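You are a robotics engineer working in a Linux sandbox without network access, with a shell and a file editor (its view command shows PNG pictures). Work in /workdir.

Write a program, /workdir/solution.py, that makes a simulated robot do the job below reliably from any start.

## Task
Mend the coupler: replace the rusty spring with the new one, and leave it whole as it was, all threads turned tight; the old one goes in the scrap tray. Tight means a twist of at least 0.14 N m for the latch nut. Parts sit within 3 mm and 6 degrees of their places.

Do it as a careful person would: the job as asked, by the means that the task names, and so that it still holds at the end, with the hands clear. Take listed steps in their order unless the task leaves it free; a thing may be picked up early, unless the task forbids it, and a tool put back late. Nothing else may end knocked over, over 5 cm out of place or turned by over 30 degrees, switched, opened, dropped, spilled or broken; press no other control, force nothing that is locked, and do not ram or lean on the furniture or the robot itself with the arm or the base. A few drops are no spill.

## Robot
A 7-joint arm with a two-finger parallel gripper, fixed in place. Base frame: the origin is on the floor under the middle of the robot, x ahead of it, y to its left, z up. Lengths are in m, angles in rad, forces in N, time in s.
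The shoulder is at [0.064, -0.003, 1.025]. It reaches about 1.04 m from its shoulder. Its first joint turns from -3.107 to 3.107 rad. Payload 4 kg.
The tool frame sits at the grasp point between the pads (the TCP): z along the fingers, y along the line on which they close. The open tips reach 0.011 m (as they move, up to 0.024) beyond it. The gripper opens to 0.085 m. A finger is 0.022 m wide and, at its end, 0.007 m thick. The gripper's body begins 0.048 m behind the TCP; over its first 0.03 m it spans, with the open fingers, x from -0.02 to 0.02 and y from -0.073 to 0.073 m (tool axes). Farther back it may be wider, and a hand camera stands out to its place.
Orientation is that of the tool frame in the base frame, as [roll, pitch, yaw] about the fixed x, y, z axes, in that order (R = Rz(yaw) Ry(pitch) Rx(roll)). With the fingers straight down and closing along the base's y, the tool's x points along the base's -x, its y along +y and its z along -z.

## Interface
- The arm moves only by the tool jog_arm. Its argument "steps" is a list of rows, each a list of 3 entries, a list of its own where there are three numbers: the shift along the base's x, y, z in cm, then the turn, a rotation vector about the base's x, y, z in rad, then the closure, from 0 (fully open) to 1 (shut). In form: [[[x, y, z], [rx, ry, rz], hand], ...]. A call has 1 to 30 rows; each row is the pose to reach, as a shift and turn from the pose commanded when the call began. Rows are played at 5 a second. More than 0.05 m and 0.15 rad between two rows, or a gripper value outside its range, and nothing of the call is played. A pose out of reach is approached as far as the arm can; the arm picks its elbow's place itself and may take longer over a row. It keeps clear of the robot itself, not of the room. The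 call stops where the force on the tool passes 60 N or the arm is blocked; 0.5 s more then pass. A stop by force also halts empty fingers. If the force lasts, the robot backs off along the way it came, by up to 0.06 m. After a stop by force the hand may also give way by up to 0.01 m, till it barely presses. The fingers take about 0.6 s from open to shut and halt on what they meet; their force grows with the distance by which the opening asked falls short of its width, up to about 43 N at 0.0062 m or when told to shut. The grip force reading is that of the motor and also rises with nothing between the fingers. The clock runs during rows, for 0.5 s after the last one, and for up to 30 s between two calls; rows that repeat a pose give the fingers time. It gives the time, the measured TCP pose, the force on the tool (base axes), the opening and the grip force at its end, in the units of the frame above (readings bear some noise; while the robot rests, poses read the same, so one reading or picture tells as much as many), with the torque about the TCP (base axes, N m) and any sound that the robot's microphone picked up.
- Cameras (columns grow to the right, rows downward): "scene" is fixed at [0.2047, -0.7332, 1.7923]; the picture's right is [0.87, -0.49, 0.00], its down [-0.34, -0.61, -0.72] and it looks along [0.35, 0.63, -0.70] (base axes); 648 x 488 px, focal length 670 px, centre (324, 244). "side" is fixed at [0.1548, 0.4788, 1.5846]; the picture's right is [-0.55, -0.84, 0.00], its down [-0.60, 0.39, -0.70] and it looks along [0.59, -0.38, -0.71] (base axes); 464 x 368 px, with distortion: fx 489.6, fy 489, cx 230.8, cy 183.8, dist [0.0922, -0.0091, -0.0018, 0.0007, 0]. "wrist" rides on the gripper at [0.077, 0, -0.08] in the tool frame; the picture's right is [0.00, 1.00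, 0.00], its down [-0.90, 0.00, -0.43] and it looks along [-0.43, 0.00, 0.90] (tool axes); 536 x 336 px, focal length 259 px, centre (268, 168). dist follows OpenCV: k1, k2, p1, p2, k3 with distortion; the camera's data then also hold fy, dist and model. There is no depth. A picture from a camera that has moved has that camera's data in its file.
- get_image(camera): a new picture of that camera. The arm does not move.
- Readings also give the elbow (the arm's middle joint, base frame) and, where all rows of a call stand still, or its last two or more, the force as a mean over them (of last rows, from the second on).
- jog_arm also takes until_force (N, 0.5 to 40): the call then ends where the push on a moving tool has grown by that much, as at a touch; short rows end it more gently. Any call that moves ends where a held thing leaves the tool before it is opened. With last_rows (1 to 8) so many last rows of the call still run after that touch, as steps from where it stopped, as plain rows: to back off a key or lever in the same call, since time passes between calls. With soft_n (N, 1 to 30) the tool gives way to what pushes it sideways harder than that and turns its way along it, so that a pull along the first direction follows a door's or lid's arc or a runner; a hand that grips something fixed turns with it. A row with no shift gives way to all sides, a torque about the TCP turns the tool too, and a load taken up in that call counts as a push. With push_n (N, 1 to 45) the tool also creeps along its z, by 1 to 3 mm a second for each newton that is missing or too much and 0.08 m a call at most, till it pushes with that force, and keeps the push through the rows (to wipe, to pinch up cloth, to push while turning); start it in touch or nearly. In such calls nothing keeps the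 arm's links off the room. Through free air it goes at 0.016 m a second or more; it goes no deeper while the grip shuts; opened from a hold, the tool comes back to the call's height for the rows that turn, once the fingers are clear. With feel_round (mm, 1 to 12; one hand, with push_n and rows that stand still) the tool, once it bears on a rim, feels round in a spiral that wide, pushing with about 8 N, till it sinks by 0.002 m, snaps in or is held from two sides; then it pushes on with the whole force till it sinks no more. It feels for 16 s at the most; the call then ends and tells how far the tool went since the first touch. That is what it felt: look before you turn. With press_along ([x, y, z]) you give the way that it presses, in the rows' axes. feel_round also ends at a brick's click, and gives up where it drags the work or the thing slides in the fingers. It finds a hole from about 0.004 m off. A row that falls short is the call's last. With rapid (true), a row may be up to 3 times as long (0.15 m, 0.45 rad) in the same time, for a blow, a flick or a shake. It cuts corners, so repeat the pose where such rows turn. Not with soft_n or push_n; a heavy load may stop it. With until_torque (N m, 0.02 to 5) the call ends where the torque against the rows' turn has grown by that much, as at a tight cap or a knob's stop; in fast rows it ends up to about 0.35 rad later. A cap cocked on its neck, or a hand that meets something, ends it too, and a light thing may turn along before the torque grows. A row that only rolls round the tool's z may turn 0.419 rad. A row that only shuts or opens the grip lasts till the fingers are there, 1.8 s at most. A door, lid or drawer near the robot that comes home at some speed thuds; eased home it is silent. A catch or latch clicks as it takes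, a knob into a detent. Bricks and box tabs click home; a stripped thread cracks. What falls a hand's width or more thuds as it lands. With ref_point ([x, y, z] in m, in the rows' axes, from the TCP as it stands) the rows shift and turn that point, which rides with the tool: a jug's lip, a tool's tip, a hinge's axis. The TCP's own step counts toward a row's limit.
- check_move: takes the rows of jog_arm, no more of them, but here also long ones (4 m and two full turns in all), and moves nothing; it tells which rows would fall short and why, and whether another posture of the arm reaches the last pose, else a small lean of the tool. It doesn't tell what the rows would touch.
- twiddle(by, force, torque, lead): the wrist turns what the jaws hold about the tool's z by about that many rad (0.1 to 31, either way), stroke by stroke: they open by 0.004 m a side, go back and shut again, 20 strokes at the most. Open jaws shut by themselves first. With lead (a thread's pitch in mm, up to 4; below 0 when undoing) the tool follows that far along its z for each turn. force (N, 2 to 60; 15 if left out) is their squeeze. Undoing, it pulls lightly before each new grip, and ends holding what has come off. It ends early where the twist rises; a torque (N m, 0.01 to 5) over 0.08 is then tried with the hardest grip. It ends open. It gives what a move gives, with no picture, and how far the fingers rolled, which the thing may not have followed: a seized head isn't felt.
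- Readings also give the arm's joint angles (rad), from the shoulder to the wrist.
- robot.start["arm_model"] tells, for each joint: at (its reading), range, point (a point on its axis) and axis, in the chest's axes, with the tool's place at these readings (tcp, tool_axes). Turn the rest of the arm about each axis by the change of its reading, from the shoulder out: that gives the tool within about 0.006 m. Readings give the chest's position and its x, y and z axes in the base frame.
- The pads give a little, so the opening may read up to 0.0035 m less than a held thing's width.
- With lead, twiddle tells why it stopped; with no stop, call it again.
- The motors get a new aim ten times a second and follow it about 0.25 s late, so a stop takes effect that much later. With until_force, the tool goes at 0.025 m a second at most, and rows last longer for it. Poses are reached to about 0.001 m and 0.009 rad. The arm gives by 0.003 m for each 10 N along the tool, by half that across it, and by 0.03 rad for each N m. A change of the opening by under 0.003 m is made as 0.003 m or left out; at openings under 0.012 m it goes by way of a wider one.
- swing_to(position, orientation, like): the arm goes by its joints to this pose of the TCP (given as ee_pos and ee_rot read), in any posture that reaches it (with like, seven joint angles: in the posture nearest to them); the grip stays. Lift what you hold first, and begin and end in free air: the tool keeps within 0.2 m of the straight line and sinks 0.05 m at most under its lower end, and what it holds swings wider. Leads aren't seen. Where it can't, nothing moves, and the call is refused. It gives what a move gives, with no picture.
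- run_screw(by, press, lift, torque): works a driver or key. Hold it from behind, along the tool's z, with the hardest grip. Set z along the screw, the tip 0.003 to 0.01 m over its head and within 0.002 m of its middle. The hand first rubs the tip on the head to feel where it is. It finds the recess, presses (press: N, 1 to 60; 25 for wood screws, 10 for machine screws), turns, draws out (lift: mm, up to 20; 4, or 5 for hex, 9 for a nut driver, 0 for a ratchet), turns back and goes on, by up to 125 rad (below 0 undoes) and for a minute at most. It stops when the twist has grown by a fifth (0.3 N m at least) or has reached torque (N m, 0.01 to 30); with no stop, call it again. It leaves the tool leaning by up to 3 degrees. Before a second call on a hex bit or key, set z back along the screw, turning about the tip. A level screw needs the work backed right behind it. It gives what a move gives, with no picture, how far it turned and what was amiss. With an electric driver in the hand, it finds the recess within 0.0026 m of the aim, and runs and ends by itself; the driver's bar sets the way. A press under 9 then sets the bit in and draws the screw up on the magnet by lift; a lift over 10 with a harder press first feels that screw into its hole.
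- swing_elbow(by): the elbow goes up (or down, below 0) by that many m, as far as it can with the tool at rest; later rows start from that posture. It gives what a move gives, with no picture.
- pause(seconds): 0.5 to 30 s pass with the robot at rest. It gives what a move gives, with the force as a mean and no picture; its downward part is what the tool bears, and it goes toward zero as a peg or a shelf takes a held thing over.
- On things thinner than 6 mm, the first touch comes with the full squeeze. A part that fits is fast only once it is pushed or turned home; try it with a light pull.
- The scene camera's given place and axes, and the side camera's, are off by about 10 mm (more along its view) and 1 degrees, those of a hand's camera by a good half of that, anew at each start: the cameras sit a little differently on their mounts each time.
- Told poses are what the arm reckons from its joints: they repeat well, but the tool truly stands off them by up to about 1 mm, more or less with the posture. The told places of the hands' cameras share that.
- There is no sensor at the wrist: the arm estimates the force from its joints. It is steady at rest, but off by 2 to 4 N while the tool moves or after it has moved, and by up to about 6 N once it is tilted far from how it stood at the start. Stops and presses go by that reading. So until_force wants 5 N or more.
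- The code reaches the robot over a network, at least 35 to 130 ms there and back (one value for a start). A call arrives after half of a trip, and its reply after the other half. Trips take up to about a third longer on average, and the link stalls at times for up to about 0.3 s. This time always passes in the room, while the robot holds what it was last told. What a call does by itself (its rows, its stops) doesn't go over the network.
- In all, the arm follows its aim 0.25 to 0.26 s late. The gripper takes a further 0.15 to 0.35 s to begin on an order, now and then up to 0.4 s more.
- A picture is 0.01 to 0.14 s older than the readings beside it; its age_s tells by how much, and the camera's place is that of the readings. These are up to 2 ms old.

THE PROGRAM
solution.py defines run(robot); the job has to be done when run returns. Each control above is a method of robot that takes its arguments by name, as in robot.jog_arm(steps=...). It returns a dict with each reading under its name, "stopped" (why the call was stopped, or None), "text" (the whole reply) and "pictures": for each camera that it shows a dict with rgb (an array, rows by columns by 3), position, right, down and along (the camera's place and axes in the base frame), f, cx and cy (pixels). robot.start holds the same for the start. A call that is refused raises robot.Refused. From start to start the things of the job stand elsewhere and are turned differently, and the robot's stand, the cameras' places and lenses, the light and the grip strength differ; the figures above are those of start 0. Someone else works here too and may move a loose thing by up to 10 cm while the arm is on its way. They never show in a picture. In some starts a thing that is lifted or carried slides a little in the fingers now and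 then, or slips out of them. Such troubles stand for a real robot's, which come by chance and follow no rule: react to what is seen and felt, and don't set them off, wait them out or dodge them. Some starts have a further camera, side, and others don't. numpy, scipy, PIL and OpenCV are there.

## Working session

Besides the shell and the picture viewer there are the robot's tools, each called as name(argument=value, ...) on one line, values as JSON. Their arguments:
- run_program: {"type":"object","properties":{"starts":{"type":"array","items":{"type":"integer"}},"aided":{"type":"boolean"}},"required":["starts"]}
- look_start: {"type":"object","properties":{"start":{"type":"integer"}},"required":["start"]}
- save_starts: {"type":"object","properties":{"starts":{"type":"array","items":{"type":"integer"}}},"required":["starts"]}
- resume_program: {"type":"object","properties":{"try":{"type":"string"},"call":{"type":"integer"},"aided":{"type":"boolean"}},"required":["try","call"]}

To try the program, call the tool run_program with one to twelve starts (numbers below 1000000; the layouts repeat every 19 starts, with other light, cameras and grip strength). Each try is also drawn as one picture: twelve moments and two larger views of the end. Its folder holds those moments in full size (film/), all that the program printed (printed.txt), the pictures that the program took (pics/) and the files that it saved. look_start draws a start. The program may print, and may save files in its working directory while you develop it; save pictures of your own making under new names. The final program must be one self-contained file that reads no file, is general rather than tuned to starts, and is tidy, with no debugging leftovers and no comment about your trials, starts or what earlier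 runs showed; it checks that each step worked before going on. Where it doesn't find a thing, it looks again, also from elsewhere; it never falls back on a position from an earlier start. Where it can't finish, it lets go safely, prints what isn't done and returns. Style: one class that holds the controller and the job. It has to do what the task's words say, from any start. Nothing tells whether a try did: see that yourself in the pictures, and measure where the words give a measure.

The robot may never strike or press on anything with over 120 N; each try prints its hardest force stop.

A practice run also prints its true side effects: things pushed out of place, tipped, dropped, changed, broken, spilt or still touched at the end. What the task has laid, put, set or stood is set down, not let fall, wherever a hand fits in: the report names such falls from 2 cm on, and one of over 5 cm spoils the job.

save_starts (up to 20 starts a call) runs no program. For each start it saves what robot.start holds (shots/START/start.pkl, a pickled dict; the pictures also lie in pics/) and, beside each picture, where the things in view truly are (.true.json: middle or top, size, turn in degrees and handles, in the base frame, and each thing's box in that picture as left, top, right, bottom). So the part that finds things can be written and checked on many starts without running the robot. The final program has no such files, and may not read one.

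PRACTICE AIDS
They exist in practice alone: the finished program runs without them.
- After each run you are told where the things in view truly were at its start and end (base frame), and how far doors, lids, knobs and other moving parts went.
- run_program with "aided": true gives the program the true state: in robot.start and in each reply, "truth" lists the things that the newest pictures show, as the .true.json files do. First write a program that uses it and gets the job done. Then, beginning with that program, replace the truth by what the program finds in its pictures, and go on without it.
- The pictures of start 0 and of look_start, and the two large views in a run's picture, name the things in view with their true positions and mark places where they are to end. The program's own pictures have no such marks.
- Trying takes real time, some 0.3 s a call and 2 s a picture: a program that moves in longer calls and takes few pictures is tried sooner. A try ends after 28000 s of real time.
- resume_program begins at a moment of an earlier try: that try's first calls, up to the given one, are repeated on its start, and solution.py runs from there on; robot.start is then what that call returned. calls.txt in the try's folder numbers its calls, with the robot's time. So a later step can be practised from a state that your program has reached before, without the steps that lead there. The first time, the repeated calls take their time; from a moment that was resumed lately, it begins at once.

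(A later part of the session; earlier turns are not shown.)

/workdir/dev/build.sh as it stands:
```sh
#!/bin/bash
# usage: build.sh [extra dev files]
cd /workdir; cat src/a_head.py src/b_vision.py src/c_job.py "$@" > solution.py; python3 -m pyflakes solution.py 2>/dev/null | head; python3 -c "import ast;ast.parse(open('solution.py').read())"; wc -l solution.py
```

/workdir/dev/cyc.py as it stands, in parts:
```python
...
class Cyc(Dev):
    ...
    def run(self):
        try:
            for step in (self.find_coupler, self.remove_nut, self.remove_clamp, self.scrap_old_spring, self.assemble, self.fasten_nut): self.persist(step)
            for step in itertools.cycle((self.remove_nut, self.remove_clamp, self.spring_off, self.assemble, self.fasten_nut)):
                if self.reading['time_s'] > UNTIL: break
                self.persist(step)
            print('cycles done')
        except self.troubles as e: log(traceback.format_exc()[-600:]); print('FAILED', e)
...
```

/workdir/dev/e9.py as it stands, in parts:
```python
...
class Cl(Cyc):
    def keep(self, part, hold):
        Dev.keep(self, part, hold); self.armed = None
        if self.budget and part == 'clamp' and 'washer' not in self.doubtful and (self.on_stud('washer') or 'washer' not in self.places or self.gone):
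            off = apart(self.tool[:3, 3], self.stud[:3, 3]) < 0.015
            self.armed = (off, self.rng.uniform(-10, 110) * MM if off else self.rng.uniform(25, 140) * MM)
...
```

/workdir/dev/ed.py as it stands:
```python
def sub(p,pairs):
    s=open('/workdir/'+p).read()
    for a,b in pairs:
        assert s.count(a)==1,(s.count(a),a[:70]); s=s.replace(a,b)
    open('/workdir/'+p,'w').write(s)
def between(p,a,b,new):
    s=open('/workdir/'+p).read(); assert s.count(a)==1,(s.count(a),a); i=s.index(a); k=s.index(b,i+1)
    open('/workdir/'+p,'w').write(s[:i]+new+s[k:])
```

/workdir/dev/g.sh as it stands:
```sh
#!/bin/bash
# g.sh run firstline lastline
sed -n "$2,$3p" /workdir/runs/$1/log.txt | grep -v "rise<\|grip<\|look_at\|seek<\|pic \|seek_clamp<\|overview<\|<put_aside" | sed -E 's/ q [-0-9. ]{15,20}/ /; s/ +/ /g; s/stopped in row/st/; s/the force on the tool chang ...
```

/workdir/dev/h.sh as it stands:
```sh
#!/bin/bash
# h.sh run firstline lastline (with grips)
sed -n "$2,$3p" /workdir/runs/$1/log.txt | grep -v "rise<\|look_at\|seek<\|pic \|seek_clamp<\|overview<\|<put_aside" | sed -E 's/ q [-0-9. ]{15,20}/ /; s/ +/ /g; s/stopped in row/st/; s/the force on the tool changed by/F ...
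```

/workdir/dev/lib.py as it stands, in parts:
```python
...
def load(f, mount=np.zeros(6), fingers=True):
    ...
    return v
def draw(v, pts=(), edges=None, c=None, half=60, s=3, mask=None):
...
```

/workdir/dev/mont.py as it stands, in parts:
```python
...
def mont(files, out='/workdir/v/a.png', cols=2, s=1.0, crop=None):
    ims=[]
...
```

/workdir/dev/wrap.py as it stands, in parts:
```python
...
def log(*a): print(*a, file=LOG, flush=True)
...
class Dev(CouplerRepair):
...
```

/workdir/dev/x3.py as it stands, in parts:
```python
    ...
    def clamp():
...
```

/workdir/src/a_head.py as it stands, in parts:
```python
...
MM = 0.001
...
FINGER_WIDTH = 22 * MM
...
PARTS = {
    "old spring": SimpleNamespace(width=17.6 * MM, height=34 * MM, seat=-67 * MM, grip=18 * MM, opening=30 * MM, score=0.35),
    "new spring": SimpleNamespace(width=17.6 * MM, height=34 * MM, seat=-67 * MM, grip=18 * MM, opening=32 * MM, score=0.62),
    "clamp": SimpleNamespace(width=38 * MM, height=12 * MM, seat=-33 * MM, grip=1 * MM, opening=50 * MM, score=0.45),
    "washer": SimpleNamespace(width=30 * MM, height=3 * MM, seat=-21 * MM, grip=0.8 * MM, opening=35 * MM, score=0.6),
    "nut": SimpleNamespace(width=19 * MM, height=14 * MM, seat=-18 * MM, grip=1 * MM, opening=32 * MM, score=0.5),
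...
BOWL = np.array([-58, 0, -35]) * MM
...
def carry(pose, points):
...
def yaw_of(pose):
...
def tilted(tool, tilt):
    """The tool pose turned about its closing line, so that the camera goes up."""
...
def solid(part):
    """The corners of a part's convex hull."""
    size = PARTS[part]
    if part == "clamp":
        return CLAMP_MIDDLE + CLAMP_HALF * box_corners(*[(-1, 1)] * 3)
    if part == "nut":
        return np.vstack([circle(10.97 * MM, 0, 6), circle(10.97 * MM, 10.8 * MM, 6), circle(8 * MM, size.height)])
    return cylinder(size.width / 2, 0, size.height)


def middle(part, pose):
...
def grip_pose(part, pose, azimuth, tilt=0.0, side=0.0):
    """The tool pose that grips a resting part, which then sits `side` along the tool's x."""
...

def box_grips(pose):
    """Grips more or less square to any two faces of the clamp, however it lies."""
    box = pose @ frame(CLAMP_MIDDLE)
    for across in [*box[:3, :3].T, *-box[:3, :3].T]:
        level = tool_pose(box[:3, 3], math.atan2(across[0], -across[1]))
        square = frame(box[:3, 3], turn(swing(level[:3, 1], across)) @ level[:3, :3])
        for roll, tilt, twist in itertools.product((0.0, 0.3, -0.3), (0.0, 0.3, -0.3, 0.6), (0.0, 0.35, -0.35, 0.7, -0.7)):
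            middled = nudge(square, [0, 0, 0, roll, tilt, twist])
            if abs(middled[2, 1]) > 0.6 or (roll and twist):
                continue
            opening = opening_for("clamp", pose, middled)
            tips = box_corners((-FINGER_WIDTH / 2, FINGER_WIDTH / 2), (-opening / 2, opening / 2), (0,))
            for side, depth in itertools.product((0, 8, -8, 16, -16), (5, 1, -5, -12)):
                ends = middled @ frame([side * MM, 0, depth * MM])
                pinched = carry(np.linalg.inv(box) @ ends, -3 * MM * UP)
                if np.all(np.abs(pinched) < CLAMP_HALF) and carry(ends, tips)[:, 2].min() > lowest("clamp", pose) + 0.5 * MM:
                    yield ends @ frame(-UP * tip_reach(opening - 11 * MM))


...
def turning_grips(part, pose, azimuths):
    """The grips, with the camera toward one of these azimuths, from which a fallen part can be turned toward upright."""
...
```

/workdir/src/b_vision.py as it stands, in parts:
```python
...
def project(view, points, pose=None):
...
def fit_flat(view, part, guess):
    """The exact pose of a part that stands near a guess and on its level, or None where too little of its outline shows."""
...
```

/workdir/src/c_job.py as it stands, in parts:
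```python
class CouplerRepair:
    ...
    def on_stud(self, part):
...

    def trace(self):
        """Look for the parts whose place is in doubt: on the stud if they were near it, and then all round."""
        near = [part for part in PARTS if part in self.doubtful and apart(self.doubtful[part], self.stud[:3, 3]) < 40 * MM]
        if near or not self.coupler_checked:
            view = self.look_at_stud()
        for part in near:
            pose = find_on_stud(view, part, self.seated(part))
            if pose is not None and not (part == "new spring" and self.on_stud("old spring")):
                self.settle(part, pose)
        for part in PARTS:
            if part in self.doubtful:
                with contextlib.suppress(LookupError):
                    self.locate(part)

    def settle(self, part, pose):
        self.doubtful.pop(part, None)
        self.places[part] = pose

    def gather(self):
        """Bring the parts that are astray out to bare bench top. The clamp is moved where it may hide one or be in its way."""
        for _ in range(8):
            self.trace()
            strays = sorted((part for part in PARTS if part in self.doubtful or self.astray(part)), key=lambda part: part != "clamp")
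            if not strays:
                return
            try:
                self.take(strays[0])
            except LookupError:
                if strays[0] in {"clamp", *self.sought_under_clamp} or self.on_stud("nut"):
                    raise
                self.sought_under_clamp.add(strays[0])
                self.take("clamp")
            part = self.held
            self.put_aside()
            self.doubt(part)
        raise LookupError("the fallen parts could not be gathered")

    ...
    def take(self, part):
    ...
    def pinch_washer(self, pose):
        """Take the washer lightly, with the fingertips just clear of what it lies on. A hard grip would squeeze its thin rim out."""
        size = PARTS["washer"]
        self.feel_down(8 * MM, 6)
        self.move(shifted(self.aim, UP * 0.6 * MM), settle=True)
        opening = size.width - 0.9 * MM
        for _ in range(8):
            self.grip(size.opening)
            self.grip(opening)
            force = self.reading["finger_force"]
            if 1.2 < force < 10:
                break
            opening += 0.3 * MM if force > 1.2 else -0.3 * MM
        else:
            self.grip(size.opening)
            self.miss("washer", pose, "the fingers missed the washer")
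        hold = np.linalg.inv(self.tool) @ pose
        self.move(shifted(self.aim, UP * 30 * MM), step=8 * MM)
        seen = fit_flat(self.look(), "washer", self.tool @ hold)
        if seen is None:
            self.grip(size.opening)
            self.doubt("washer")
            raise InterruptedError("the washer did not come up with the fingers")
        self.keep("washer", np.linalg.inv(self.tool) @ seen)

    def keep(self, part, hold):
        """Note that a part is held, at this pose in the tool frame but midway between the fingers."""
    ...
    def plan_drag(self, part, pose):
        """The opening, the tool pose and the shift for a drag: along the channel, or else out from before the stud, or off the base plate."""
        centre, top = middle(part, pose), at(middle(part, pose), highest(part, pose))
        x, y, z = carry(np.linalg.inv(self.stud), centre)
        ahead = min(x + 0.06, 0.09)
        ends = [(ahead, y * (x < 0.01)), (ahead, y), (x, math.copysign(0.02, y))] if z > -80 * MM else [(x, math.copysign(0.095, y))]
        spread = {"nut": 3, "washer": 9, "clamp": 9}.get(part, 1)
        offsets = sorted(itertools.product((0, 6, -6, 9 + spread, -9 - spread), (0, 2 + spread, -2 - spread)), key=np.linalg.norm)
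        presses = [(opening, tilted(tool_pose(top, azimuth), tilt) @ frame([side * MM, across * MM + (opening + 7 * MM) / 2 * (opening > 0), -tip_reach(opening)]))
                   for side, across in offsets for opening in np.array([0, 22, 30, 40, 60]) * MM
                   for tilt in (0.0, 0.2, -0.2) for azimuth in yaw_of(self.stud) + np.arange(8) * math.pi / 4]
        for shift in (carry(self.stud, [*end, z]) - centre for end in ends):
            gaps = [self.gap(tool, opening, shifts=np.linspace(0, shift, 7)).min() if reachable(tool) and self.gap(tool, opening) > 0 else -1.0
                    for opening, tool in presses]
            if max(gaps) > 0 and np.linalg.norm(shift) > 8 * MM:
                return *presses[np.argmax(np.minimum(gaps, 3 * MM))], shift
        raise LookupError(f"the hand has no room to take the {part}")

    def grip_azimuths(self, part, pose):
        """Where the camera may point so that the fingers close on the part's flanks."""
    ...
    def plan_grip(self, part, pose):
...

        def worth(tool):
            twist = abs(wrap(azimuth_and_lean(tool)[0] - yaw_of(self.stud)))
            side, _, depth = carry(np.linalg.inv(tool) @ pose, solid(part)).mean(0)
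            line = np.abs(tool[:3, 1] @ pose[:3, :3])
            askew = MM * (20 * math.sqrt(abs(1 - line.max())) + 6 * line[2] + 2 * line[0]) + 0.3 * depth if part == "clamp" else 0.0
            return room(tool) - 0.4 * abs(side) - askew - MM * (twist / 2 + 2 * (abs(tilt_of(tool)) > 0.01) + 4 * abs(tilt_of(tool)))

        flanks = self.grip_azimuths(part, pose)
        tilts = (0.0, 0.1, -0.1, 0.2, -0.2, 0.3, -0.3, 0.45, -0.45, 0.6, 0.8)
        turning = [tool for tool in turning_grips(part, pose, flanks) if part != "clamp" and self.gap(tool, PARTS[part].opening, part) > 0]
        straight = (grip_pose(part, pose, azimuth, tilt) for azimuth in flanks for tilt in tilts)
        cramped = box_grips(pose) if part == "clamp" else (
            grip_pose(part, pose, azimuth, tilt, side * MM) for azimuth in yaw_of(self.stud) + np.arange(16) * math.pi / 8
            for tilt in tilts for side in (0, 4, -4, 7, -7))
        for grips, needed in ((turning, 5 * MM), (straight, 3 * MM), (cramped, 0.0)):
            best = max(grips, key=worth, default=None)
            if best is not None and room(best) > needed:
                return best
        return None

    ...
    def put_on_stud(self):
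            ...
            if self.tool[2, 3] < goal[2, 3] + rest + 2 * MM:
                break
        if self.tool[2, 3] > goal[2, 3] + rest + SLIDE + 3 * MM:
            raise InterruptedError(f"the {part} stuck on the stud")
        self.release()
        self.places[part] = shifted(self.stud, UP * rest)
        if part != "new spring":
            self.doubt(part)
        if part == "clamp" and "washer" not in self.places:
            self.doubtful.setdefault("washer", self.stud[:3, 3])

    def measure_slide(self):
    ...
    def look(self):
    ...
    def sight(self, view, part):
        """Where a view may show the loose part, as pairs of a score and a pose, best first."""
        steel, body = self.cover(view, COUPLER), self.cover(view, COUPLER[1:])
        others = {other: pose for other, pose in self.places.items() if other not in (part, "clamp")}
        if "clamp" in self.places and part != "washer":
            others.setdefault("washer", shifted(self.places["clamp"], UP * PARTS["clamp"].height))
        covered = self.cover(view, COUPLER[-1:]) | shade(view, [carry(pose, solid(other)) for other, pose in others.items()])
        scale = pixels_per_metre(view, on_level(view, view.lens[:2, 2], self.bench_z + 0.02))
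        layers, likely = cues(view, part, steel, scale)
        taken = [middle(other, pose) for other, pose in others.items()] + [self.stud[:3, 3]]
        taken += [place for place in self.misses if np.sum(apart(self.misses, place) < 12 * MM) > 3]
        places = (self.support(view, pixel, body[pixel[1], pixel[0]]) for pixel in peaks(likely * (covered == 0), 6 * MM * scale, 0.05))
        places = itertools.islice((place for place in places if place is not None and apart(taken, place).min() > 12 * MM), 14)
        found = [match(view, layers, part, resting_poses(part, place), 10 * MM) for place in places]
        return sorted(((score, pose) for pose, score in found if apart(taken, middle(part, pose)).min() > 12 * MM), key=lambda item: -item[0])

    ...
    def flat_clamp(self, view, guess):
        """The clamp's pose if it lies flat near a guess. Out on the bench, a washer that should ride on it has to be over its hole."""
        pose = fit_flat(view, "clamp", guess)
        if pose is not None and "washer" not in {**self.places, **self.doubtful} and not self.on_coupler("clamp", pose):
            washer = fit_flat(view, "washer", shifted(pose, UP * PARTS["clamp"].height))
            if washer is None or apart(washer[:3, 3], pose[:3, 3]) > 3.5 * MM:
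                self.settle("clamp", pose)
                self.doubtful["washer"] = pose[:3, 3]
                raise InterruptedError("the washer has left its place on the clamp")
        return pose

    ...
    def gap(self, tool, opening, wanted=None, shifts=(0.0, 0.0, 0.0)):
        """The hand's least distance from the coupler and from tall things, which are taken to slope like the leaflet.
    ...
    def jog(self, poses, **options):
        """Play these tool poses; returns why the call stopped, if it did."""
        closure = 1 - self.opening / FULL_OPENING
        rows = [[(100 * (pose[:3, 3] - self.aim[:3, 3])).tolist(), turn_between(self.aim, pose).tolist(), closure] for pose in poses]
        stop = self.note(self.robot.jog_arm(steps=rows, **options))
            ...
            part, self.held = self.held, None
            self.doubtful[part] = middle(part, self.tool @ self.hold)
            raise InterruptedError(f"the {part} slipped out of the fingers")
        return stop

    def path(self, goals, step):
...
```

```bash
cd /workdir && dev/h.sh 033_start27 144 262 | grep -v "w 3[45]\.[0-9]/0"; dev/g.sh 033_start29 102 140 | head -20
```

```text
!! the washer has left its place on the clamp
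 398.1 grip<let_go [ 515.8 -380. 896.7] az 96 lean 0 w 71.6/0.1N 
 sight washer 0.26 [-287.5 146. -111.5] up1 true (([ 82.9, -8.8, -65.6]), 180)
 406.4 grip<seek [ 521.9 -386.8 896.7] az 96 lean 0 w 85.3/0.0N 
 sight washer 0.99 [ 83.1 -8.8 -65.5] up1 true (([ 82.9, -8.8, -65.6]), 180)
 sight washer 0.94 [ 83. -8.5 -65.5] up1 true (([ 82.9, -8.8, -65.6]), 180)
 settle washer [ 83. -8.5 -67. ] yaw -5.7
 sight washer 0.93 [ 83.1 -8.5 -65.5] up1 true (([ 82.9, -8.8, -65.6]), 180)
 settle washer [ 83.1 -8.5 -67. ] yaw -5.7
 plan az 90 tilt 0.00 side 0 room 6.3
 413.2 grip<take [712.5 -4.2 896.8] az 96 lean 0 w 45.2/0.0N 
 417.0 take<gather [710.4 15.5 830.6] az -174 lean 0 w 45.2/0.1N 
 close washer [ 0.4 -0.3 0.1]
 plan az 90 tilt 0.00 side 0 room 5.7
 423.5 grip<pinch_washer [711.7 15.6 813.6] az -174 lean 0 w 29.9/1.7N 
 moved latch washer [0.711, 0.015, 0.792] -> [0.711, 0.016, 0.821] 95.0 180
 424.8 pinch_washer<pick [712.1 16. 843.5] az -174 lean 0 w 29.9/1.8N 
 moved latch washer [0.711, 0.016, 0.821] -> [0.711, 0.016, 0.791] 95.0 180
!! the washer did not come up with the fingers
 427.1 grip<let_go [712. 15.9 843.4] az -174 lean 0 w 46.7/0.1N 
 sight washer 0.95 [ 82.8 -8.9 -65.5] up1 true (([ 82.9, -8.8, -65.6]), 180)
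 settle washer [ 82.8 -8.9 -67. ] yaw -5.7
 sight washer 0.93 [ 82.5 -8.8 -65.5] up1 true (([ 82.9, -8.8, -65.6]), 180)
 settle washer [ 82.5 -8.8 -67. ] yaw -5.7
 plan az 90 tilt 0.00 side 0 room 6.1
 436.2 grip<take [713.4 -4. 896.5] az 96 lean 0 w 44.7/0.0N 
 440.0 take<gather [711. 15.3 830.3] az -174 lean 0 w 44.7/0.1N 
 close washer [0.6 0.2 0.1]
 plan az -90 tilt 0.10 side 0 room 11.5
 452.9 grip<pinch_washer [709.7 15.9 815. ] az 6 lean 6 w 29.3/0.6N 
 454.8 grip<pinch_washer [709.1 16. 814.9] az 6 lean 6 w 29.3/0.9N 
 457.1 grip<pinch_washer [709.1 15.9 815.3] az 6 lean 6 w 28.4/0.9N 
 459.4 grip<pinch_washer [709.1 16. 815.3] az 6 lean 6 w 28.4/0.2N 
 461.4 grip<pinch_washer [709.5 15.8 815.7] az 6 lean 6 w 27.5/0.4N 
 463.5 grip<pinch_washer [709.5 16. 815.4] az 6 lean 6 w 27.5/0.7N 
 466.3 grip<pinch_washer [709.5 16. 815.5] az 6 lean 6 w 28.1/0.1N 
 468.4 grip<pinch_washer [709.3 15.8 815.7] az 6 lean 6 w 27.3/1.0N 
!! the fingers missed the washer
 470.7 grip<let_go [709.3 16. 814.4] az 6 lean 6 w 47.3/0.2N 
 sight washer 0.91 [ 82.8 -9.6 -65.5] up1 true (([ 82.8, -9.8, -65.6]), 180)
 settle washer [ 82.8 -9.6 -67. ] yaw -5.7
 sight washer 0.93 [ 83.4 -10. -65.5] up1 true (([ 82.8, -9.8, -65.6]), 180)
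 settle washer [ 83.4 -10. -67. ] yaw -5.7
 plan az 90 tilt -0.10 side -0 room 10.9
 481.0 grip<take [714. -3.7 896.5] az 96 lean 0 w 45.2/0.1N 
 485.5 take<gather [710.1 16.7 831.3] az -174 lean 6 w 45.2/0.0N 
 close washer [0.1 0.6 0.1]
 plan az 90 tilt -0.10 side -0 room 10.9
 492.6 grip<pinch_washer [709.8 16.6 814.8] az -174 lean 6 w 29.3/0.3N 
 494.8 grip<pinch_washer [709.8 16.6 814.9] az -174 lean 6 w 29.3/0.1N 
 496.7 grip<pinch_washer [710. 16.5 815.4] az -174 lean 6 w 28.4/0.4N 
 499.0 grip<pinch_washer [709.2 16.6 815.3] az -174 lean 6 w 28.4/0.6N 
 501.3 grip<pinch_washer [709.9 15.9 815.3] az -174 lean 6 w 28.4/0.3N 
 503.6 grip<pinch_washer [710.2 16.3 815.6] az -174 lean 6 w 28.1/0.6N 
 505.7 grip<pinch_washer [710.4 15.8 815.5] az -174 lean 6 w 28.1/0.4N 
 507.9 grip<pinch_washer [710. 16.6 815.9] az -174 lean 6 w 27.3/0.9N 
!! the fingers missed the washer
 510.2 grip<let_go [709.2 15.9 815. ] az -174 lean 6 w 47.3/0.0N 
!! the washer has left its place on the clamp
 sight washer 0.27 [-158.9 -98. -111.5] up1 true (([ 38.3, -134.7, -114.6]), 0)
 sight washer 0.32 [-158.8 -99.6 -111.5] up1 true (([ 38.3, -134.7, -114.6]), 0)
```

```bash
cd /workdir && dev/g.sh 033_start29 55 104 | head -24; sed -n 102,140p runs/033_start29/log.txt | grep "pic " | tr '\n' ' '; cat > dev/t41.py <<'E'
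exec(open('/workdir/dev/lib.py').read())
import sys
r=sys.argv[1]; name=sys.argv[2]; ims=[]
for n in sys.argv[3:]:
    v=load('runs/%s/%03d*'%(r,int(n))); t=v.T.get(name)
    ims.append(draw(v,pts=[project(v,t['centre'])] if t else [],half=None,s=1.1,c=(0,0)))
mont(ims,cols=2)
E
```

```text
!! INJECT clamp [ 29. -99.4 40.3]
 moved latch washer [0.375, -0.528, 0.888] -> [0.5, -0.591, 0.741] -8.0 0
!! the clamp slipped out of the fingers
 clamp err [1. 0.3 3. ] tilt 11/12 yaw -7/-7
 settle clamp [ 30.3 -94.6 -109.3] yaw -54.3
 clamp err [1.5 0.7 3.5] tilt 9/12 yaw -7/-7
 settle clamp [ 31.1 -94.7 -108.5] yaw -53.8
 plan az -74 tilt -0.01 side 9 room 8.4
 303.2 take<gather [ 456.9 -570.8 894.9] az -27 lean 1 F [2.1, 1.3, 0.6] w 76.5/0.0N 
 close clamp [1.5 0.7 3.5]
 plan az -74 tilt -0.01 side 9 room 8.4
 304.8 pick<take [ 456.6 -571. 894.9] az -27 lean 1 F [2.0, 1.5, 0.6] w 66.4/0.1N 
 309.8 pick<take [ 456.8 -569.2 784. ] az -27 lean 1 F [3.4, 2.6, 2.1] w 66.4/0.0N 
 310.7 pick<take [ 456.8 -569.2 774.2] az -27 lean 1 F [3.1, 1.8, 1.6] w 66.4/0.1N 
 326.7 feel_down<set_down [ 478.9 -563.9 775. ] az -43 lean 9 F [2.7, 2.6, 0.2] w 38.1/39.4N st 5: F IN [-2.3 0.1 24.9] 2
 settle clamp [ 42. -110.9 -117. ] yaw -91.2
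!! the washer has left its place on the clamp
      pic 015_look_at_stud       pic 016_seek       pic 017_seek       pic 018_seek       pic 019_seek       pic 020_seek       pic 021_seek       pic 022_seek       pic 023_seek       pic 024_seek       pic 025_overview       pic 026_overview 
```

```bash
cd /workdir && python3 dev/t41.py 033_start29 "latch washer" 11 16 20 24; sed -n 76,101p runs/033_start29/log.txt | cut -c1-150 | grep -v "look_at\|rise"
```

```text
      pic 010_seek_clamp
 295.5 seek_clamp<seek_clamp [ 435.8 -526.5  896.5] az 47 lean 0 F [3.0, -0.9, -0.1] w 85.1/0.0N q -0.2 0.2 1.4 1.7  
      pic 011_seek_clamp
 296.9 seek_clamp<seek_clamp [ 502.1 -587.8  896.2] az 47 lean 7 F [2.3, 3.5, -1.6] w 85.1/0.0N q -0.2 0.2 1.4 1.7  
      pic 012_seek_clamp
 298.3 seek_clamp<seek_clamp [ 438.6 -589.8  896.2] az 47 lean 1 F [4.6, 4.0, -1.7] w 85.1/0.0N q -0.2 0.2 1.6 1.8  
      pic 013_seek_clamp
      clamp err [1.5 0.7 3.5] tilt 9/12 yaw -7/-7
      settle clamp [  31.1  -94.7 -108.5] yaw -53.8
      plan az -74 tilt -0.01 side 9 room 8.4
 300.4 grip<take [ 438.6 -590.1  896.2] az 47 lean 1 F [4.4, 3.6, -1.3] w 76.5/0.1N q -0.2 0.2 1.6 1.8  
 303.2 take<gather [ 456.9 -570.8  894.9] az -27 lean 1 F [2.1, 1.3, 0.6] w 76.5/0.0N q -0.0 0.0 1.6 0.5  
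      close clamp [1.5 0.7 3.5]
      plan az -74 tilt -0.01 side 9 room 8.4
 304.8 pick<take [ 456.6 -571.   894.9] az -27 lean 1 F [2.0, 1.5, 0.6] w 66.4/0.1N q -0.0 0.0 1.6 0.5  
 309.8 pick<take [ 456.8 -569.2  784. ] az -27 lean 1 F [3.4, 2.6, 2.1] w 66.4/0.0N q -0.0 0.0 1.3 0.5  
 310.7 pick<take [ 456.8 -569.2  774.2] az -27 lean 1 F [3.1, 1.8, 1.6] w 66.4/0.1N q -0.0 0.0 1.3 0.5  
 312.6 grip<take_hold [ 457.6 -569.2  776.6] az -27 lean 1 F [4.2, 1.7, 2.0] w 38.1/39.4N q -0.0 0.0 1.3 0.5  
 323.1 set_down<put_aside [ 478.5 -563.5  807.1] az -43 lean 8 F [4.1, 2.3, -0.6] w 38.1/39.0N q -0.0 -0.0 1.0 0.2   IN [-3.   0.1 24.9] 3
 325.0 set_down<put_aside [ 478.5 -563.3  781.6] az -43 lean 8 F [2.8, 2.4, 0.4] w 38.1/39.7N q -0.0 -0.0 1.0 0.2   IN [-2.9  0.2 25.5] 3
 326.7 feel_down<set_down [ 478.9 -563.9  775. ] az -43 lean 9 F [2.7, 2.6, 0.2] w 38.1/39.4N q -0.0 -0.0 1.0 0.2  stopped in row 5: the force on the 
 327.8 grip<release [ 478.9 -563.8  775.1] az -43 lean 9 F [2.5, 3.0, 0.4] w 50.9/0.1N q -0.0 -0.0 1.0 0.2  
 332.3 seek_clamp<seek_clamp [ 473.6 -586.4  897.2] az 47 lean 4 F [2.9, 2.3, -0.2] w 50.9/0.0N q -0.2 0.2 1.5 1.7  
      pic 014_seek_clamp
      settle clamp [  42.  -110.9 -117. ] yaw -91.2
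```

View /workdir/v/a.png

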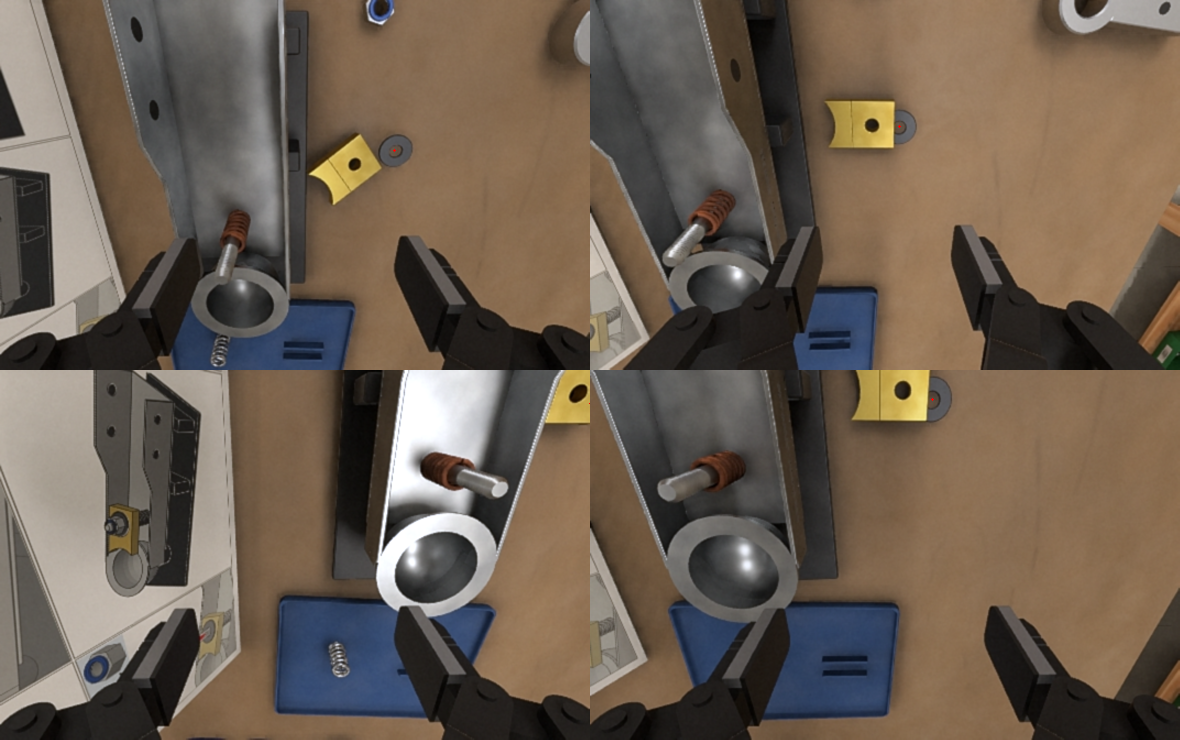

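```bash
cd /workdir && sed -n 140,338p runs/033_start29/log.txt | grep -v "look_at\|rise\|pic \|sight\|seek<\|overview<\|grip<" | sed -E 's/ q [-0-9. ]{15,20}/ /; s/ +/ /g; s/ F \[[^]]*\]//' | cut -c1-140; echo; sed -n 778,893p runs/033_start19/log.txt | grep -v "look_at\|rise\|pic \|sight\|seek<\|overview<\|grip<\|seek_clamp<" | sed -E 's/ q [-0-9. ]{15,20}/ /; s/ +/ /g; s/ F \[[^]]*\]//' | cut -c1-140 | head -20; dev/g.sh 033_start19 520 596 | cut -c1-120
```

```text
 settle washer [-54.2 4.9 -56.5] yaw 42.8
 431.4 seek_clamp<seek_clamp [ 470.8 -587. 896.7] az 47 lean 4 w 85.1/0.1N 
 clamp err [-0.6 -0.9 -2.4] tilt 0/4 yaw -44/-43
 settle clamp [ 41.8 -111.3 -117. ] yaw -91.1
 plan az -91 tilt 0.00 side 0 room 17.9
 436.7 take<gather [ 485. -572.9 789.1] az -44 lean 0 w 59.2/0.1N 
 close clamp [-0.9 1.1 -2.4]
 plan az -91 tilt 0.00 side 0 room 17.5
 438.2 pick<take [ 485.2 -571. 789.9] az -44 lean 0 w 49.3/0.1N 
 440.0 pick<take [ 484.9 -569.6 764. ] az -44 lean 0 w 49.3/0.0N 
 450.1 set_down<put_aside [ 487. -570.8 805.7] az -20 lean 0 w 38.1/39.1N IN [-7.6 -0.3 16.7] 4
 452.9 set_down<put_aside [ 486.1 -571.4 777.7] az -20 lean 0 w 38.1/39.8N IN [-7.5 0.3 16.7] 4
 454.8 feel_down<set_down [ 487. -571.3 765.6] az -20 lean 0 w 38.1/39.8N stopped in row 7: the force on the tool changed by IN [-7.4 0.3 16
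 460.1 seek_clamp<seek_clamp [ 473.2 -586.2 896.7] az 47 lean 4 w 50.9/0.1N 
 clamp err [-0.4 -0.2 -2.4] tilt 0/3 yaw -21/-20
 settle clamp [ 43.3 -113. -117. ] yaw -68.1
~~^^
 File "solution.py", line 1102, in gather
 self.take(strays[0])
 ~~~~~~~~~^^^^^^^^^^^
 File "solution.py", line 1118, in take
 pose = self.locate(part)
 File "solution.py", line 1518, in locate
 raise LookupError(f"the {part} was not found")
LookupError: the washer was not found

FAILED the washer was not found
!! the washer was not found
== fit_clamp

!! INJECT clamp [ -9.2 -39.4 40.5]
 moved latch washer [0.571, 0.176, 0.754] -> [0.566, 0.16, 0.742] -85.0 0
 961.0 put_on_stud<put_on_stud [661.6 130.8 897.2] az -88 lean 0 w 39.5/0.1N IN [-18.1 77. 149.3] 7
 962.2 put_on_stud<put_on_stud [661.5 130.6 897. ] az -88 lean 0 w 0.0/30.2N IN [-18.6 76.9 149.1] 7
!! the clamp slipped out of the fingers
 settle clamp [ 5.7 -100.9 -117. ] yaw -9.7
!! the washer has left its place on the clamp
~~^^
 File "solution.py", line 1102, in gather
 self.take(strays[0])
 ~~~~~~~~~^^^^^^^^^^^
 File "solution.py", line 1118, in take
 pose = self.locate(part)
 File "solution.py", line 1518, in locate
 raise LookupError(f"the {part} was not found")
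LookupError: the washer was not found

FAILED the washer was not found
!! the washer was not found
 706.3 take<fetch [543. 181.3 780.7] az -103 lean 0 F [-0.3, -1.8, 0.3] w 44.8/0.1N 
 close washer [-0.2 1.3 0.1]
 plan az 0 tilt 0.00 side 0 room 43.4
 708.1 pick<take [543.3 182.2 781. ] az -103 lean 0 F [-0.2, -1.8, 0.7] w 35.7/0.1N 
 709.5 pick<take [543.8 182.5 763.7] az -103 lean 0 F [0.5, -0.4, 0.1] w 35.7/0.0N 
 710.9 feel_down<pinch_washer [544.1 182.4 763. ] az -103 lean 0 F [0.1, -1.4, 0.3] w 35.7/0.0N st 4: F
 711.8 pinch_washer<pick [544.1 182.4 763. ] az -103 lean 0 F [0.0, -1.4, 0.0] w 35.7/0.1N 
 moved latch washer [0.544, 0.181, 0.742] -> [0.544, 0.181, 0.772] -64.0 0
 716.7 pinch_washer<pick [543.9 182.2 794.1] az -103 lean 0 F [0.3, -0.9, 0.5] w 29.6/2.9N 
 719.2 put_on_stud<put_on_stud [678.9 121.5 896.3] az -103 lean 0 F [0.0, 0.0, 1.6] w 28.9/0.1N IN [-22. 147. 155.4] 0
 720.0 put_on_stud<put_on_stud [679. 122.1 894. ] az -103 lean 0 F [0.9, -0.3, -0.3] w 28.9/0.1N IN [-21.1 147.2 152.8] 
 723.5 feel_down<put_on_stud [679. 122.7 864. ] az -103 lean 0 F [-1.2, -0.4, 0.3] w 28.9/0.0N IN [-20.8 147. 122.8] 0
 725.0 feel_down<put_on_stud [679.4 122. 859.6] az -103 lean 0 F [-0.4, -1.5, 1.1] w 28.9/0.3N st 4: F IN [-21.4 147.6 1
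 sight washer 0.90 [ -20.9 -149.8 -115.5] up1 true (([ -22.2, -147.3, -115.6]), 0)
 sight washer 0.94 [ -21.9 -148.6 -115.5] up1 true (([ -22.2, -147.3, -115.6]), 0)
 settle washer [ -21.9 -148.6 -117. ] yaw -166.9
!! the washer does not sit right
 sight washer 0.93 [ -22.2 -148. -115.5] up1 true (([ -22.2, -147.3, -115.6]), 0)
 settle washer [ -22.2 -148. -117. ] yaw -166.9
 plan az 0 tilt 0.00 side 0 room 45.6
 742.5 take<fetch [540.3 176.7 780.3] az -103 lean 0 F [-1.5, -0.9, 1.3] w 44.8/0.1N 
 close washer [-0.2 0.8 0.1]
 plan az 0 tilt 0.00 side 0 room 45.3
 744.8 pick<take [540.2 178.1 780.8] az -103 lean 0 F [-1.7, -1.6, 1.1] w 35.0/0.1N 
 746.1 pick<take [540.4 178.1 764.2] az -103 lean 0 F [-0.2, -1.0, 1.1] w 35.0/0.1N 
 747.6 feel_down<pinch_washer [540.6 177.9 763.2] az -103 lean 0 F [-1.0, -0.6, 2.9] w 35.0/0.1N st 4: F
 748.5 pinch_washer<pick [540.6 178. 763.2] az -103 lean 0 F [-1.0, -0.4, 2.2] w 35.0/0.1N 
 moved latch washer [0.541, 0.177, 0.742] -> [0.541, 0.176, 0.771] -59.0 0
 756.1 pinch_washer<pick [540.7 177. 793.1] az -103 lean 0 F [-0.1, -0.5, 0.2] w 29.3/2.4N 
 759.3 put_on_stud<put_on_stud [680.1 122.5 896.9] az -103 lean 0 F [0.0, -1.0, 0.4] w 29.3/2.1N IN [ 0.5 0. 21.9] 0
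 760.1 put_on_stud<put_on_stud [679.8 122.6 892.9] az -103 lean 0 F [0.8, -1.7, 1.8] w 28.9/2.5N IN [ 0.5 -0.3 21.9] 0
 763.8 feel_down<put_on_stud [679.6 122.4 864.2] az -103 lean 0 F [0.8, -2.0, 0.3] w 28.9/1.6N IN [ 0.3 -0.4 23.2] 8
 765.2 feel_down<put_on_stud [679.7 122.5 859.5] az -103 lean 0 F [-0.2, -1.2, 1.2] w 28.9/2.5N st 4: F IN [ 0.3 -0.4 22
 settle washer [ 0. -0. -19.5] yaw 0.0
== off_clamp
 771.7 pick<take_from_stud [679.5 122. 894.2] az -103 lean 0 F [-0.5, -0.8, 1.4] w 50.2/0.1N 
 774.4 pick<take_from_stud [679.1 121.6 849.3] az -103 lean 0 F [0.7, -0.2, 0.5] w 50.2/0.1N 
 moved latch washer [0.68, 0.122, 0.838] -> [0.68, 0.122, 0.869] -58.0 1
 779.2 lift_off<take_from_stud [679.7 121.3 880.9] az -103 lean 0 F [-0.2, 0.4, -1.5] w 38.0/37.7N IN [-10. -0. 19.9] 1
 moved latch washer [0.68, 0.122, 0.869] -> [0.679, 0.121, 0.885] -58.0 1
 780.4 lift_off<take_from_stud [679. 120.8 897.2] az -103 lean 0 F [-0.3, -1.1, -1.0] w 38.0/37.8N IN [-10.4 0.4 19.2] 1
!! INJECT clamp [ -8.2 -94.4 40.8]
```

```bash
cd /workdir && cat > /tmp/e.py <<'E'
exec(open('/workdir/dev/ed.py').read())
sub('src/c_job.py', [
("""                self.sought_under_clamp.add(strays[0])
                self.take("clamp")
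""", """                self.sought_under_clamp.add(strays[0])
                self.take("clamp")
                if strays[0] in self.doubtful:
                    self.doubtful[strays[0]] = self.tool[:3, 3]
"""),
("""        self.doubtful.pop(part, None)
        self.held, self.hold = part,""", """        self.doubtful.pop(part, None)
        self.sought_under_clamp.discard(part)
        self.held, self.hold = part,"""),
("""        seen = fit_flat(self.look(), "washer", self.tool @ hold)
        if seen is None:
""", """        seen = fit_flat(self.look(), "washer", self.tool @ hold)
        if seen is None and self.reading["finger_force"] < 0.7:
"""),
("""        self.keep("washer", np.linalg.inv(self.tool) @ seen)
""", """        self.keep("washer", hold if seen is None else np.linalg.inv(self.tool) @ seen)
"""),
("""        flanks = self.grip_azimuths(part, pose)
        tilts = (0.0, 0.1, -0.1, 0.2, -0.2, 0.3, -0.3, 0.45, -0.45, 0.6, 0.8)
        turning = [tool for tool in turning_grips(part, pose, flanks) if part != "clamp" and self.gap(tool, PARTS[part].opening, part) > 0]
        straight = (grip_pose(part, pose, azimuth, tilt) for azimuth in flanks for tilt in tilts)
        cramped = box_grips(pose) if part == "clamp" else (
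            grip_pose(part, pose, azimuth, tilt, side * MM) for azimuth in yaw_of(self.stud) + np.arange(16) * math.pi / 8
            for tilt in tilts for side in (0, 4, -4, 7, -7))
""", """        flanks = self.grip_azimuths(part, pose)
        turning = [tool for tool in turning_grips(part, pose, flanks) if part != "clamp" and self.gap(tool, PARTS[part].opening, part) > 0]
        straight = plain_grips(part, pose, flanks, (0,))
        all_round = yaw_of(self.stud) + np.arange(16) * math.pi / 8
        cramped = box_grips(pose) if part == "clamp" else plain_grips(part, pose, all_round, np.array([0, 4, -4, 7, -7]) * MM)
"""),
("""            self.doubtful[part] = middle(part, self.tool @ self.hold)
            raise InterruptedError""", """            self.doubtful[part] = middle(part, self.tool @ self.hold)
            if part == "clamp":
                self.doubt_rider(self.doubtful[part])
            raise InterruptedError"""),
("""        if part == "clamp" and "washer" not in self.places:
            self.doubtful.setdefault("washer", self.stud[:3, 3])
""", """        if part == "clamp":
            self.doubt_rider(self.stud[:3, 3])
"""),
("""    def trace(self):
""", """    def doubt_rider(self, place):
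        \"\"\"Have the washer looked for, at this place first, if it was riding on the clamp.\"\"\"
        if "washer" not in self.places:
            self.doubtful.setdefault("washer", place)

    def trace(self):
"""),
("""                self.doubtful["washer"] = pose[:3, 3]
""", """                self.doubt_rider(pose[:3, 3])
"""),
("""        taken = [middle(other, pose) for other, pose in others.items()] + [self.stud[:3, 3]]
""", """        taken = [middle(other, pose) for other, pose in others.items()] + [self.stud[:3, 3]] + [carry(self.stud, BOWL)] * (part == "washer")
"""),
("[(x, math.copysign(0.095, y))]", "[(x, math.copysign(0.09, y))]"),
("for tilt in (0.0, 0.2, -0.2) for azimuth", "for tilt in (0.0, 0.2, -0.2, 0.45) for azimuth"),
])
sub('src/a_head.py', [
("""def box_grips(pose):
""", """def plain_grips(part, pose, azimuths, sides):
    \"\"\"Grips from above, straight or tilted. The thin washer has to lie where the fingertips come nearly down to its underside.\"\"\"
    tilts = (0.0, 0.035, -0.035, 0.1, -0.1, 0.2, -0.2, 0.3, -0.3, 0.45, -0.45, 0.6, 0.8)
    for azimuth, tilt, side in itertools.product(azimuths, tilts, sides):
        if part != "washer" or abs(tilt) * (FINGER_WIDTH / 2 + side * np.sign(tilt)) < 0.5 * MM:
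            yield grip_pose(part, pose, azimuth, tilt, side)


def box_grips(pose):
"""),
])
E
python3 /tmp/e.py; grep -n "def plan_drag" -A18 src/c_job.py; grep -n "def gather" -A24 src/c_job.py
```

```text
436:    def plan_drag(self, part, pose):
437-        """The opening, the tool pose and the shift for a drag: along the channel, or else out from before the stud, or off the base plate."""
438-        centre, top = middle(part, pose), at(middle(part, pose), highest(part, pose))
439-        x, y, z = carry(np.linalg.inv(self.stud), centre)
440-        ahead = min(x + 0.06, 0.09)
441-        ends = [(ahead, y * (x < 0.01)), (ahead, y), (x, math.copysign(0.02, y))] if z > -80 * MM else [(x, math.copysign(0.09, y))]
442-        spread = {"nut": 3, "washer": 9, "clamp": 9}.get(part, 1)
443-        offsets = sorted(itertools.product((0, 6, -6, 9 + spread, -9 - spread), (0, 2 + spread, -2 - spread)), key=np.linalg.norm)
444-        presses = [(opening, tilted(tool_pose(top, azimuth), tilt) @ frame([side * MM, across * MM + (opening + 7 * MM) / 2 * (opening > 0), -tip_reach(opening)]))
445-                   for side, across in offsets for opening in np.array([0, 22, 30, 40, 60]) * MM
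446-                   for tilt in (0.0, 0.2, -0.2, 0.45) for azimuth in yaw_of(self.stud) + np.arange(8) * math.pi / 4]
447-        for shift in (carry(self.stud, [*end, z]) - centre for end in ends):
448-            gaps = [self.gap(tool, opening, shifts=np.linspace(0, shift, 7)).min() if reachable(tool) and self.gap(tool, opening) > 0 else -1.0
449-                    for opening, tool in presses]
450-            if max(gaps) > 0 and np.linalg.norm(shift) > 8 * MM:
451-                return *presses[np.argmax(np.minimum(gaps, 3 * MM))], shift
452-        raise LookupError(f"the hand has no room to take the {part}")
453-
454-    def grip_azimuths(self, part, pose):
261:    def gather(self):
262-        """Bring the parts that are astray out to bare bench top. The clamp is moved where it may hide one or be in its way."""
263-        for _ in range(8):
264-            self.trace()
265-            strays = sorted((part for part in PARTS if part in self.doubtful or self.astray(part)), key=lambda part: part != "clamp")
266-            if not strays:
267-                return
268-            try:
269-                self.take(strays[0])
270-            except LookupError:
271-                if strays[0] in {"clamp", *self.sought_under_clamp} or self.on_stud("nut"):
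272-                    raise
273-                self.sought_under_clamp.add(strays[0])
274-                self.take("clamp")
275-                if strays[0] in self.doubtful:
276-                    self.doubtful[strays[0]] = self.tool[:3, 3]
277-            part = self.held
278-            self.put_aside()
279-            self.doubt(part)
280-        raise LookupError("the fallen parts could not be gathered")
281-
282-    # ------------------------------------------------------------ handling parts
283-    def take(self, part):
284-        if self.on_stud(part):
285-            return self.take_from_stud(part)
```

```bash
cd /workdir && cat > dev/plan.py <<'E'
UNTIL = 950; SEED = 5
CHANCE = {'remove_nut': 0.0, 'off_clamp': 1.0, 'fit_clamp': 0.6}
E
python3 - <<'E'
exec(open('/workdir/dev/ed.py').read())
sub('dev/e9.py',[("""        Dev.keep(self, part, hold); self.armed = None
        if self.budget and part == 'clamp' and 'washer' not in self.doubtful and (self.on_stud('washer') or 'washer' not in self.places or self.gone):""",
"""        Dev.keep(self, part, hold); self.armed = None
        if self.budget and part == 'clamp' and 'washer' not in self.doubtful and (self.on_stud('washer') or 'washer' not in self.places or self.gone):"""),
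("if self.reading['time_s'] > UNTIL: break","if self.reading['time_s'] > UNTIL: break\n            log('T', self.reading['time_s'])")])
E
sed -i 's/if self.reading\[.time_s.\] > UNTIL: break\n//' dev/e9.py; dev/build.sh dev/wrap.py dev/plan.py dev/cyc.py dev/e9.py
```

```text
1968 solution.py
```

run_program(starts=[26,27,30,32], aided=true)

```text
start 26: the program ran to its end; ended at 1071 s after 516 calls; force stops 0; side effects: cp clamp was dropped, not set down; picture: runs/034_start26/film.png
truly, at the start (base frame, m): ball coupler middle [0.511, -0.481, 0.798], turned 43.0 degrees; new spring middle [0.286, -0.627, 0.761], turned 59.0 degrees; ball clamp middle [0.489, -0.501, 0.83], turned 43.0 degrees; latch washer middle [0.496, -0.495, 0.837], turned 43.0 degrees; latch nut middle [0.496, -0.495, 0.846], turned 43.0 degrees; rusty spring middle [0.496, -0.495, 0.807], turned 43.0 degrees; scrap top [0.666, -0.284, 0.744], turned 41.0 degrees; coupler leaflet middle [0.308, -0.319, 0.873], turned 47.0 degrees
truly, at the end (base frame, m): ball coupler middle [0.511, -0.481, 0.798], turned 43.0 degrees; new spring middle [0.286, -0.627, 0.761], turned 59.0 degrees; ball clamp middle [0.483, -0.471, 0.809], turned 39.0 degrees; latch washer middle [0.38, -0.49, 0.741], turned 24.0 degrees; latch nut middle [0.513, -0.309, 0.747], turned 13.0 degrees; rusty spring middle [0.497, -0.496, 0.807], turned 41.0 degrees; scrap top [0.666, -0.284, 0.744], turned 41.0 degrees; coupler leaflet middle [0.306, -0.318, 0.873], turned 47.0 degrees; latch parts tray middle [0.314, -0.667, 0.746], turned 59.0 degrees; scrap tray middle [0.666, -0.284, 0.754], turned 41.0 degrees; blue bullet plug middle [0.204, -0.747, 0.746], turned -135.0 degrees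; leg eye middle [0.785, -0.601, 0.752], turned 40.0 degrees; blue bullet plug middle [0.182, -0.77, 0.746], turned -135.0 degrees; blue test lead middle [0.104, -0.669, 0.742]; yellow bullet plug middle [0.166, -0.786, 0.746], turned -135.0 degrees; yellow bullet plug middle [0.143, -0.809, 0.746], turned -135.0 degrees
clamp slip; fingers met something on the way to the washer.; fingers met something on the way to the washer.; FAILED the washer was not found; clamp slip; ok; clamp slip; ok; ok; clamp slip; time;

start 27: the program ran to its end; ended at 1056 s after 560 calls; force stops 0; side effects: none; picture: runs/034_start27/film.png
truly, at the start (base frame, m): ball coupler middle [0.708, -0.048, 0.798], turned 95.0 degrees; new spring middle [0.645, -0.276, 0.761], turned 90.0 degrees; ball clamp middle [0.711, -0.077, 0.83], turned 95.0 degrees; latch washer middle [0.71, -0.068, 0.837], turned 95.0 degrees; latch nut middle [0.71, -0.068, 0.846], turned 95.0 degrees; rusty spring middle [0.71, -0.068, 0.807], turned 95.0 degrees; scrap top [0.664, 0.227, 0.744], turned 77.0 degrees; coupler leaflet middle [0.455, -0.035, 0.873], turned 90.0 degrees
truly, at the end (base frame, m): ball coupler middle [0.708, -0.048, 0.798], turned 95.0 degrees; new spring middle [0.645, -0.276, 0.761], turned 90.0 degrees; ball clamp middle [0.711, -0.076, 0.83], turned 95.0 degrees; latch washer middle [0.71, -0.068, 0.838], turned 172.0 degrees; latch nut middle [0.594, -0.107, 0.747], turned -115.0 degrees; rusty spring middle [0.711, -0.068, 0.807], turned 95.0 degrees; scrap top [0.664, 0.227, 0.744], turned 77.0 degrees; coupler leaflet middle [0.454, -0.035, 0.873], turned 90.0 degrees; latch parts tray middle [0.69, -0.297, 0.746], turned 90.0 degrees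; scrap tray middle [0.664, 0.227, 0.754], turned 77.0 degrees; leg eye middle [0.98, 0.08, 0.752], turned 85.0 degrees; blue bullet plug middle [0.673, -0.434, 0.746], turned -90.0 degrees; blue bullet plug middle [0.673, -0.466, 0.746], turned -90.0 degrees; blue test lead middle [0.546, -0.45, 0.742]; brown bullet plug middle [0.673, 0.349, 0.746], turned -90.0 degrees; yellow bullet plug middle [0.673, -0.489, 0.746], turned -90.0 degrees
clamp slip; ok; ok; clamp slip; washer did not come up with the fingers.; ok; ok; clamp slip; ok; fingers missed the clamp.; ok;

start 30: the program ran to its end; ended at 963 s after 476 calls; force stops 0; side effects: none; picture: runs/034_start30/film.png
truly, at the start (base frame, m): ball coupler middle [0.659, -0.038, 0.798], turned 74.0 degrees; new spring middle [0.585, -0.283, 0.761], turned 98.0 degrees; ball clamp middle [0.651, -0.067, 0.83], turned 74.0 degrees; latch washer middle [0.654, -0.058, 0.837], turned 74.0 degrees; latch nut middle [0.654, -0.058, 0.846], turned 74.0 degrees; rusty spring middle [0.654, -0.058, 0.807], turned 74.0 degrees; scrap top [0.677, 0.222, 0.744], turned 99.0 degrees; coupler leaflet middle [0.391, -0.051, 0.873], turned 88.0 degrees; latch parts tray middle [0.632, -0.297, 0.746], turned 98.0 degrees; blue test lead middle [0.496, -0.45, 0.742]
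truly, at the end (base frame, m): 
clamp slip; ok; ok; clamp slip; washer did not come up with the fingers.; ok; ok; clamp slip; ok;

start 32: the program ran to its end; ended at 1025 s after 511 calls; force stops 0; side effects: none; picture: runs/034_start32/film.png
truly, at the start (base frame, m): ball coupler middle [0.638, 0.255, 0.798], turned 91.0 degrees; new spring middle [0.603, 0.031, 0.761], turned 83.0 degrees; ball clamp middle [0.639, 0.226, 0.83], turned 91.0 degrees; latch washer middle [0.638, 0.235, 0.837], turned 91.0 degrees; latch nut middle [0.638, 0.235, 0.846], turned 91.0 degrees; rusty spring middle [0.638, 0.235, 0.807], turned 91.0 degrees; scrap top [0.618, 0.526, 0.744], turned 79.0 degrees; coupler leaflet middle [0.393, 0.275, 0.873], turned 92.0 degrees; latch parts tray middle [0.645, 0.006, 0.746], turned 83.0 degrees
truly, at the end (base frame, m): ball coupler middle [0.633, 0.253, 0.798], turned 89.0 degrees; new spring middle [0.603, 0.031, 0.761], turned 83.0 degrees; ball clamp middle [0.633, 0.224, 0.83], turned 89.0 degrees; latch washer middle [0.632, 0.234, 0.837], turned 14.0 degrees; latch nut middle [0.558, 0.427, 0.747], turned -59.0 degrees; rusty spring middle [0.632, 0.234, 0.807], turned 89.0 degrees; scrap top [0.618, 0.526, 0.744], turned 79.0 degrees; coupler leaflet middle [0.382, 0.274, 0.873], turned 91.0 degrees; latch parts tray middle [0.645, 0.006, 0.746], turned 83.0 degrees; scrap tray middle [0.618, 0.526, 0.754], turned 79.0 degrees; leg eye middle [0.93, 0.38, 0.752], turned 85.0 degrees; blue bullet plug middle [0.623, -0.134, 0.746], turned -90.0 degrees; blue bullet plug middle [0.623, -0.166, 0.746], turned -90.0 degrees; blue test lead middle [0.496, -0.15, 0.742]; brown bullet plug middle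 [0.623, 0.649, 0.746], turned -90.0 degrees; yellow bullet plug middle [0.623, -0.189, 0.746], turned -90.0 degrees
clamp slip; ok; ok; clamp slip; ok; ok; clamp slip; ok; arm was held up (out of reach).; ok; clamp slip; ok; ok; clamp slip; ok; ok;
```

```bash
cd /workdir && dev/build.sh; ls -d runs/034*
```

```text
1794 solution.py
runs/034_start26
runs/034_start27
runs/034_start30
runs/034_start32
```

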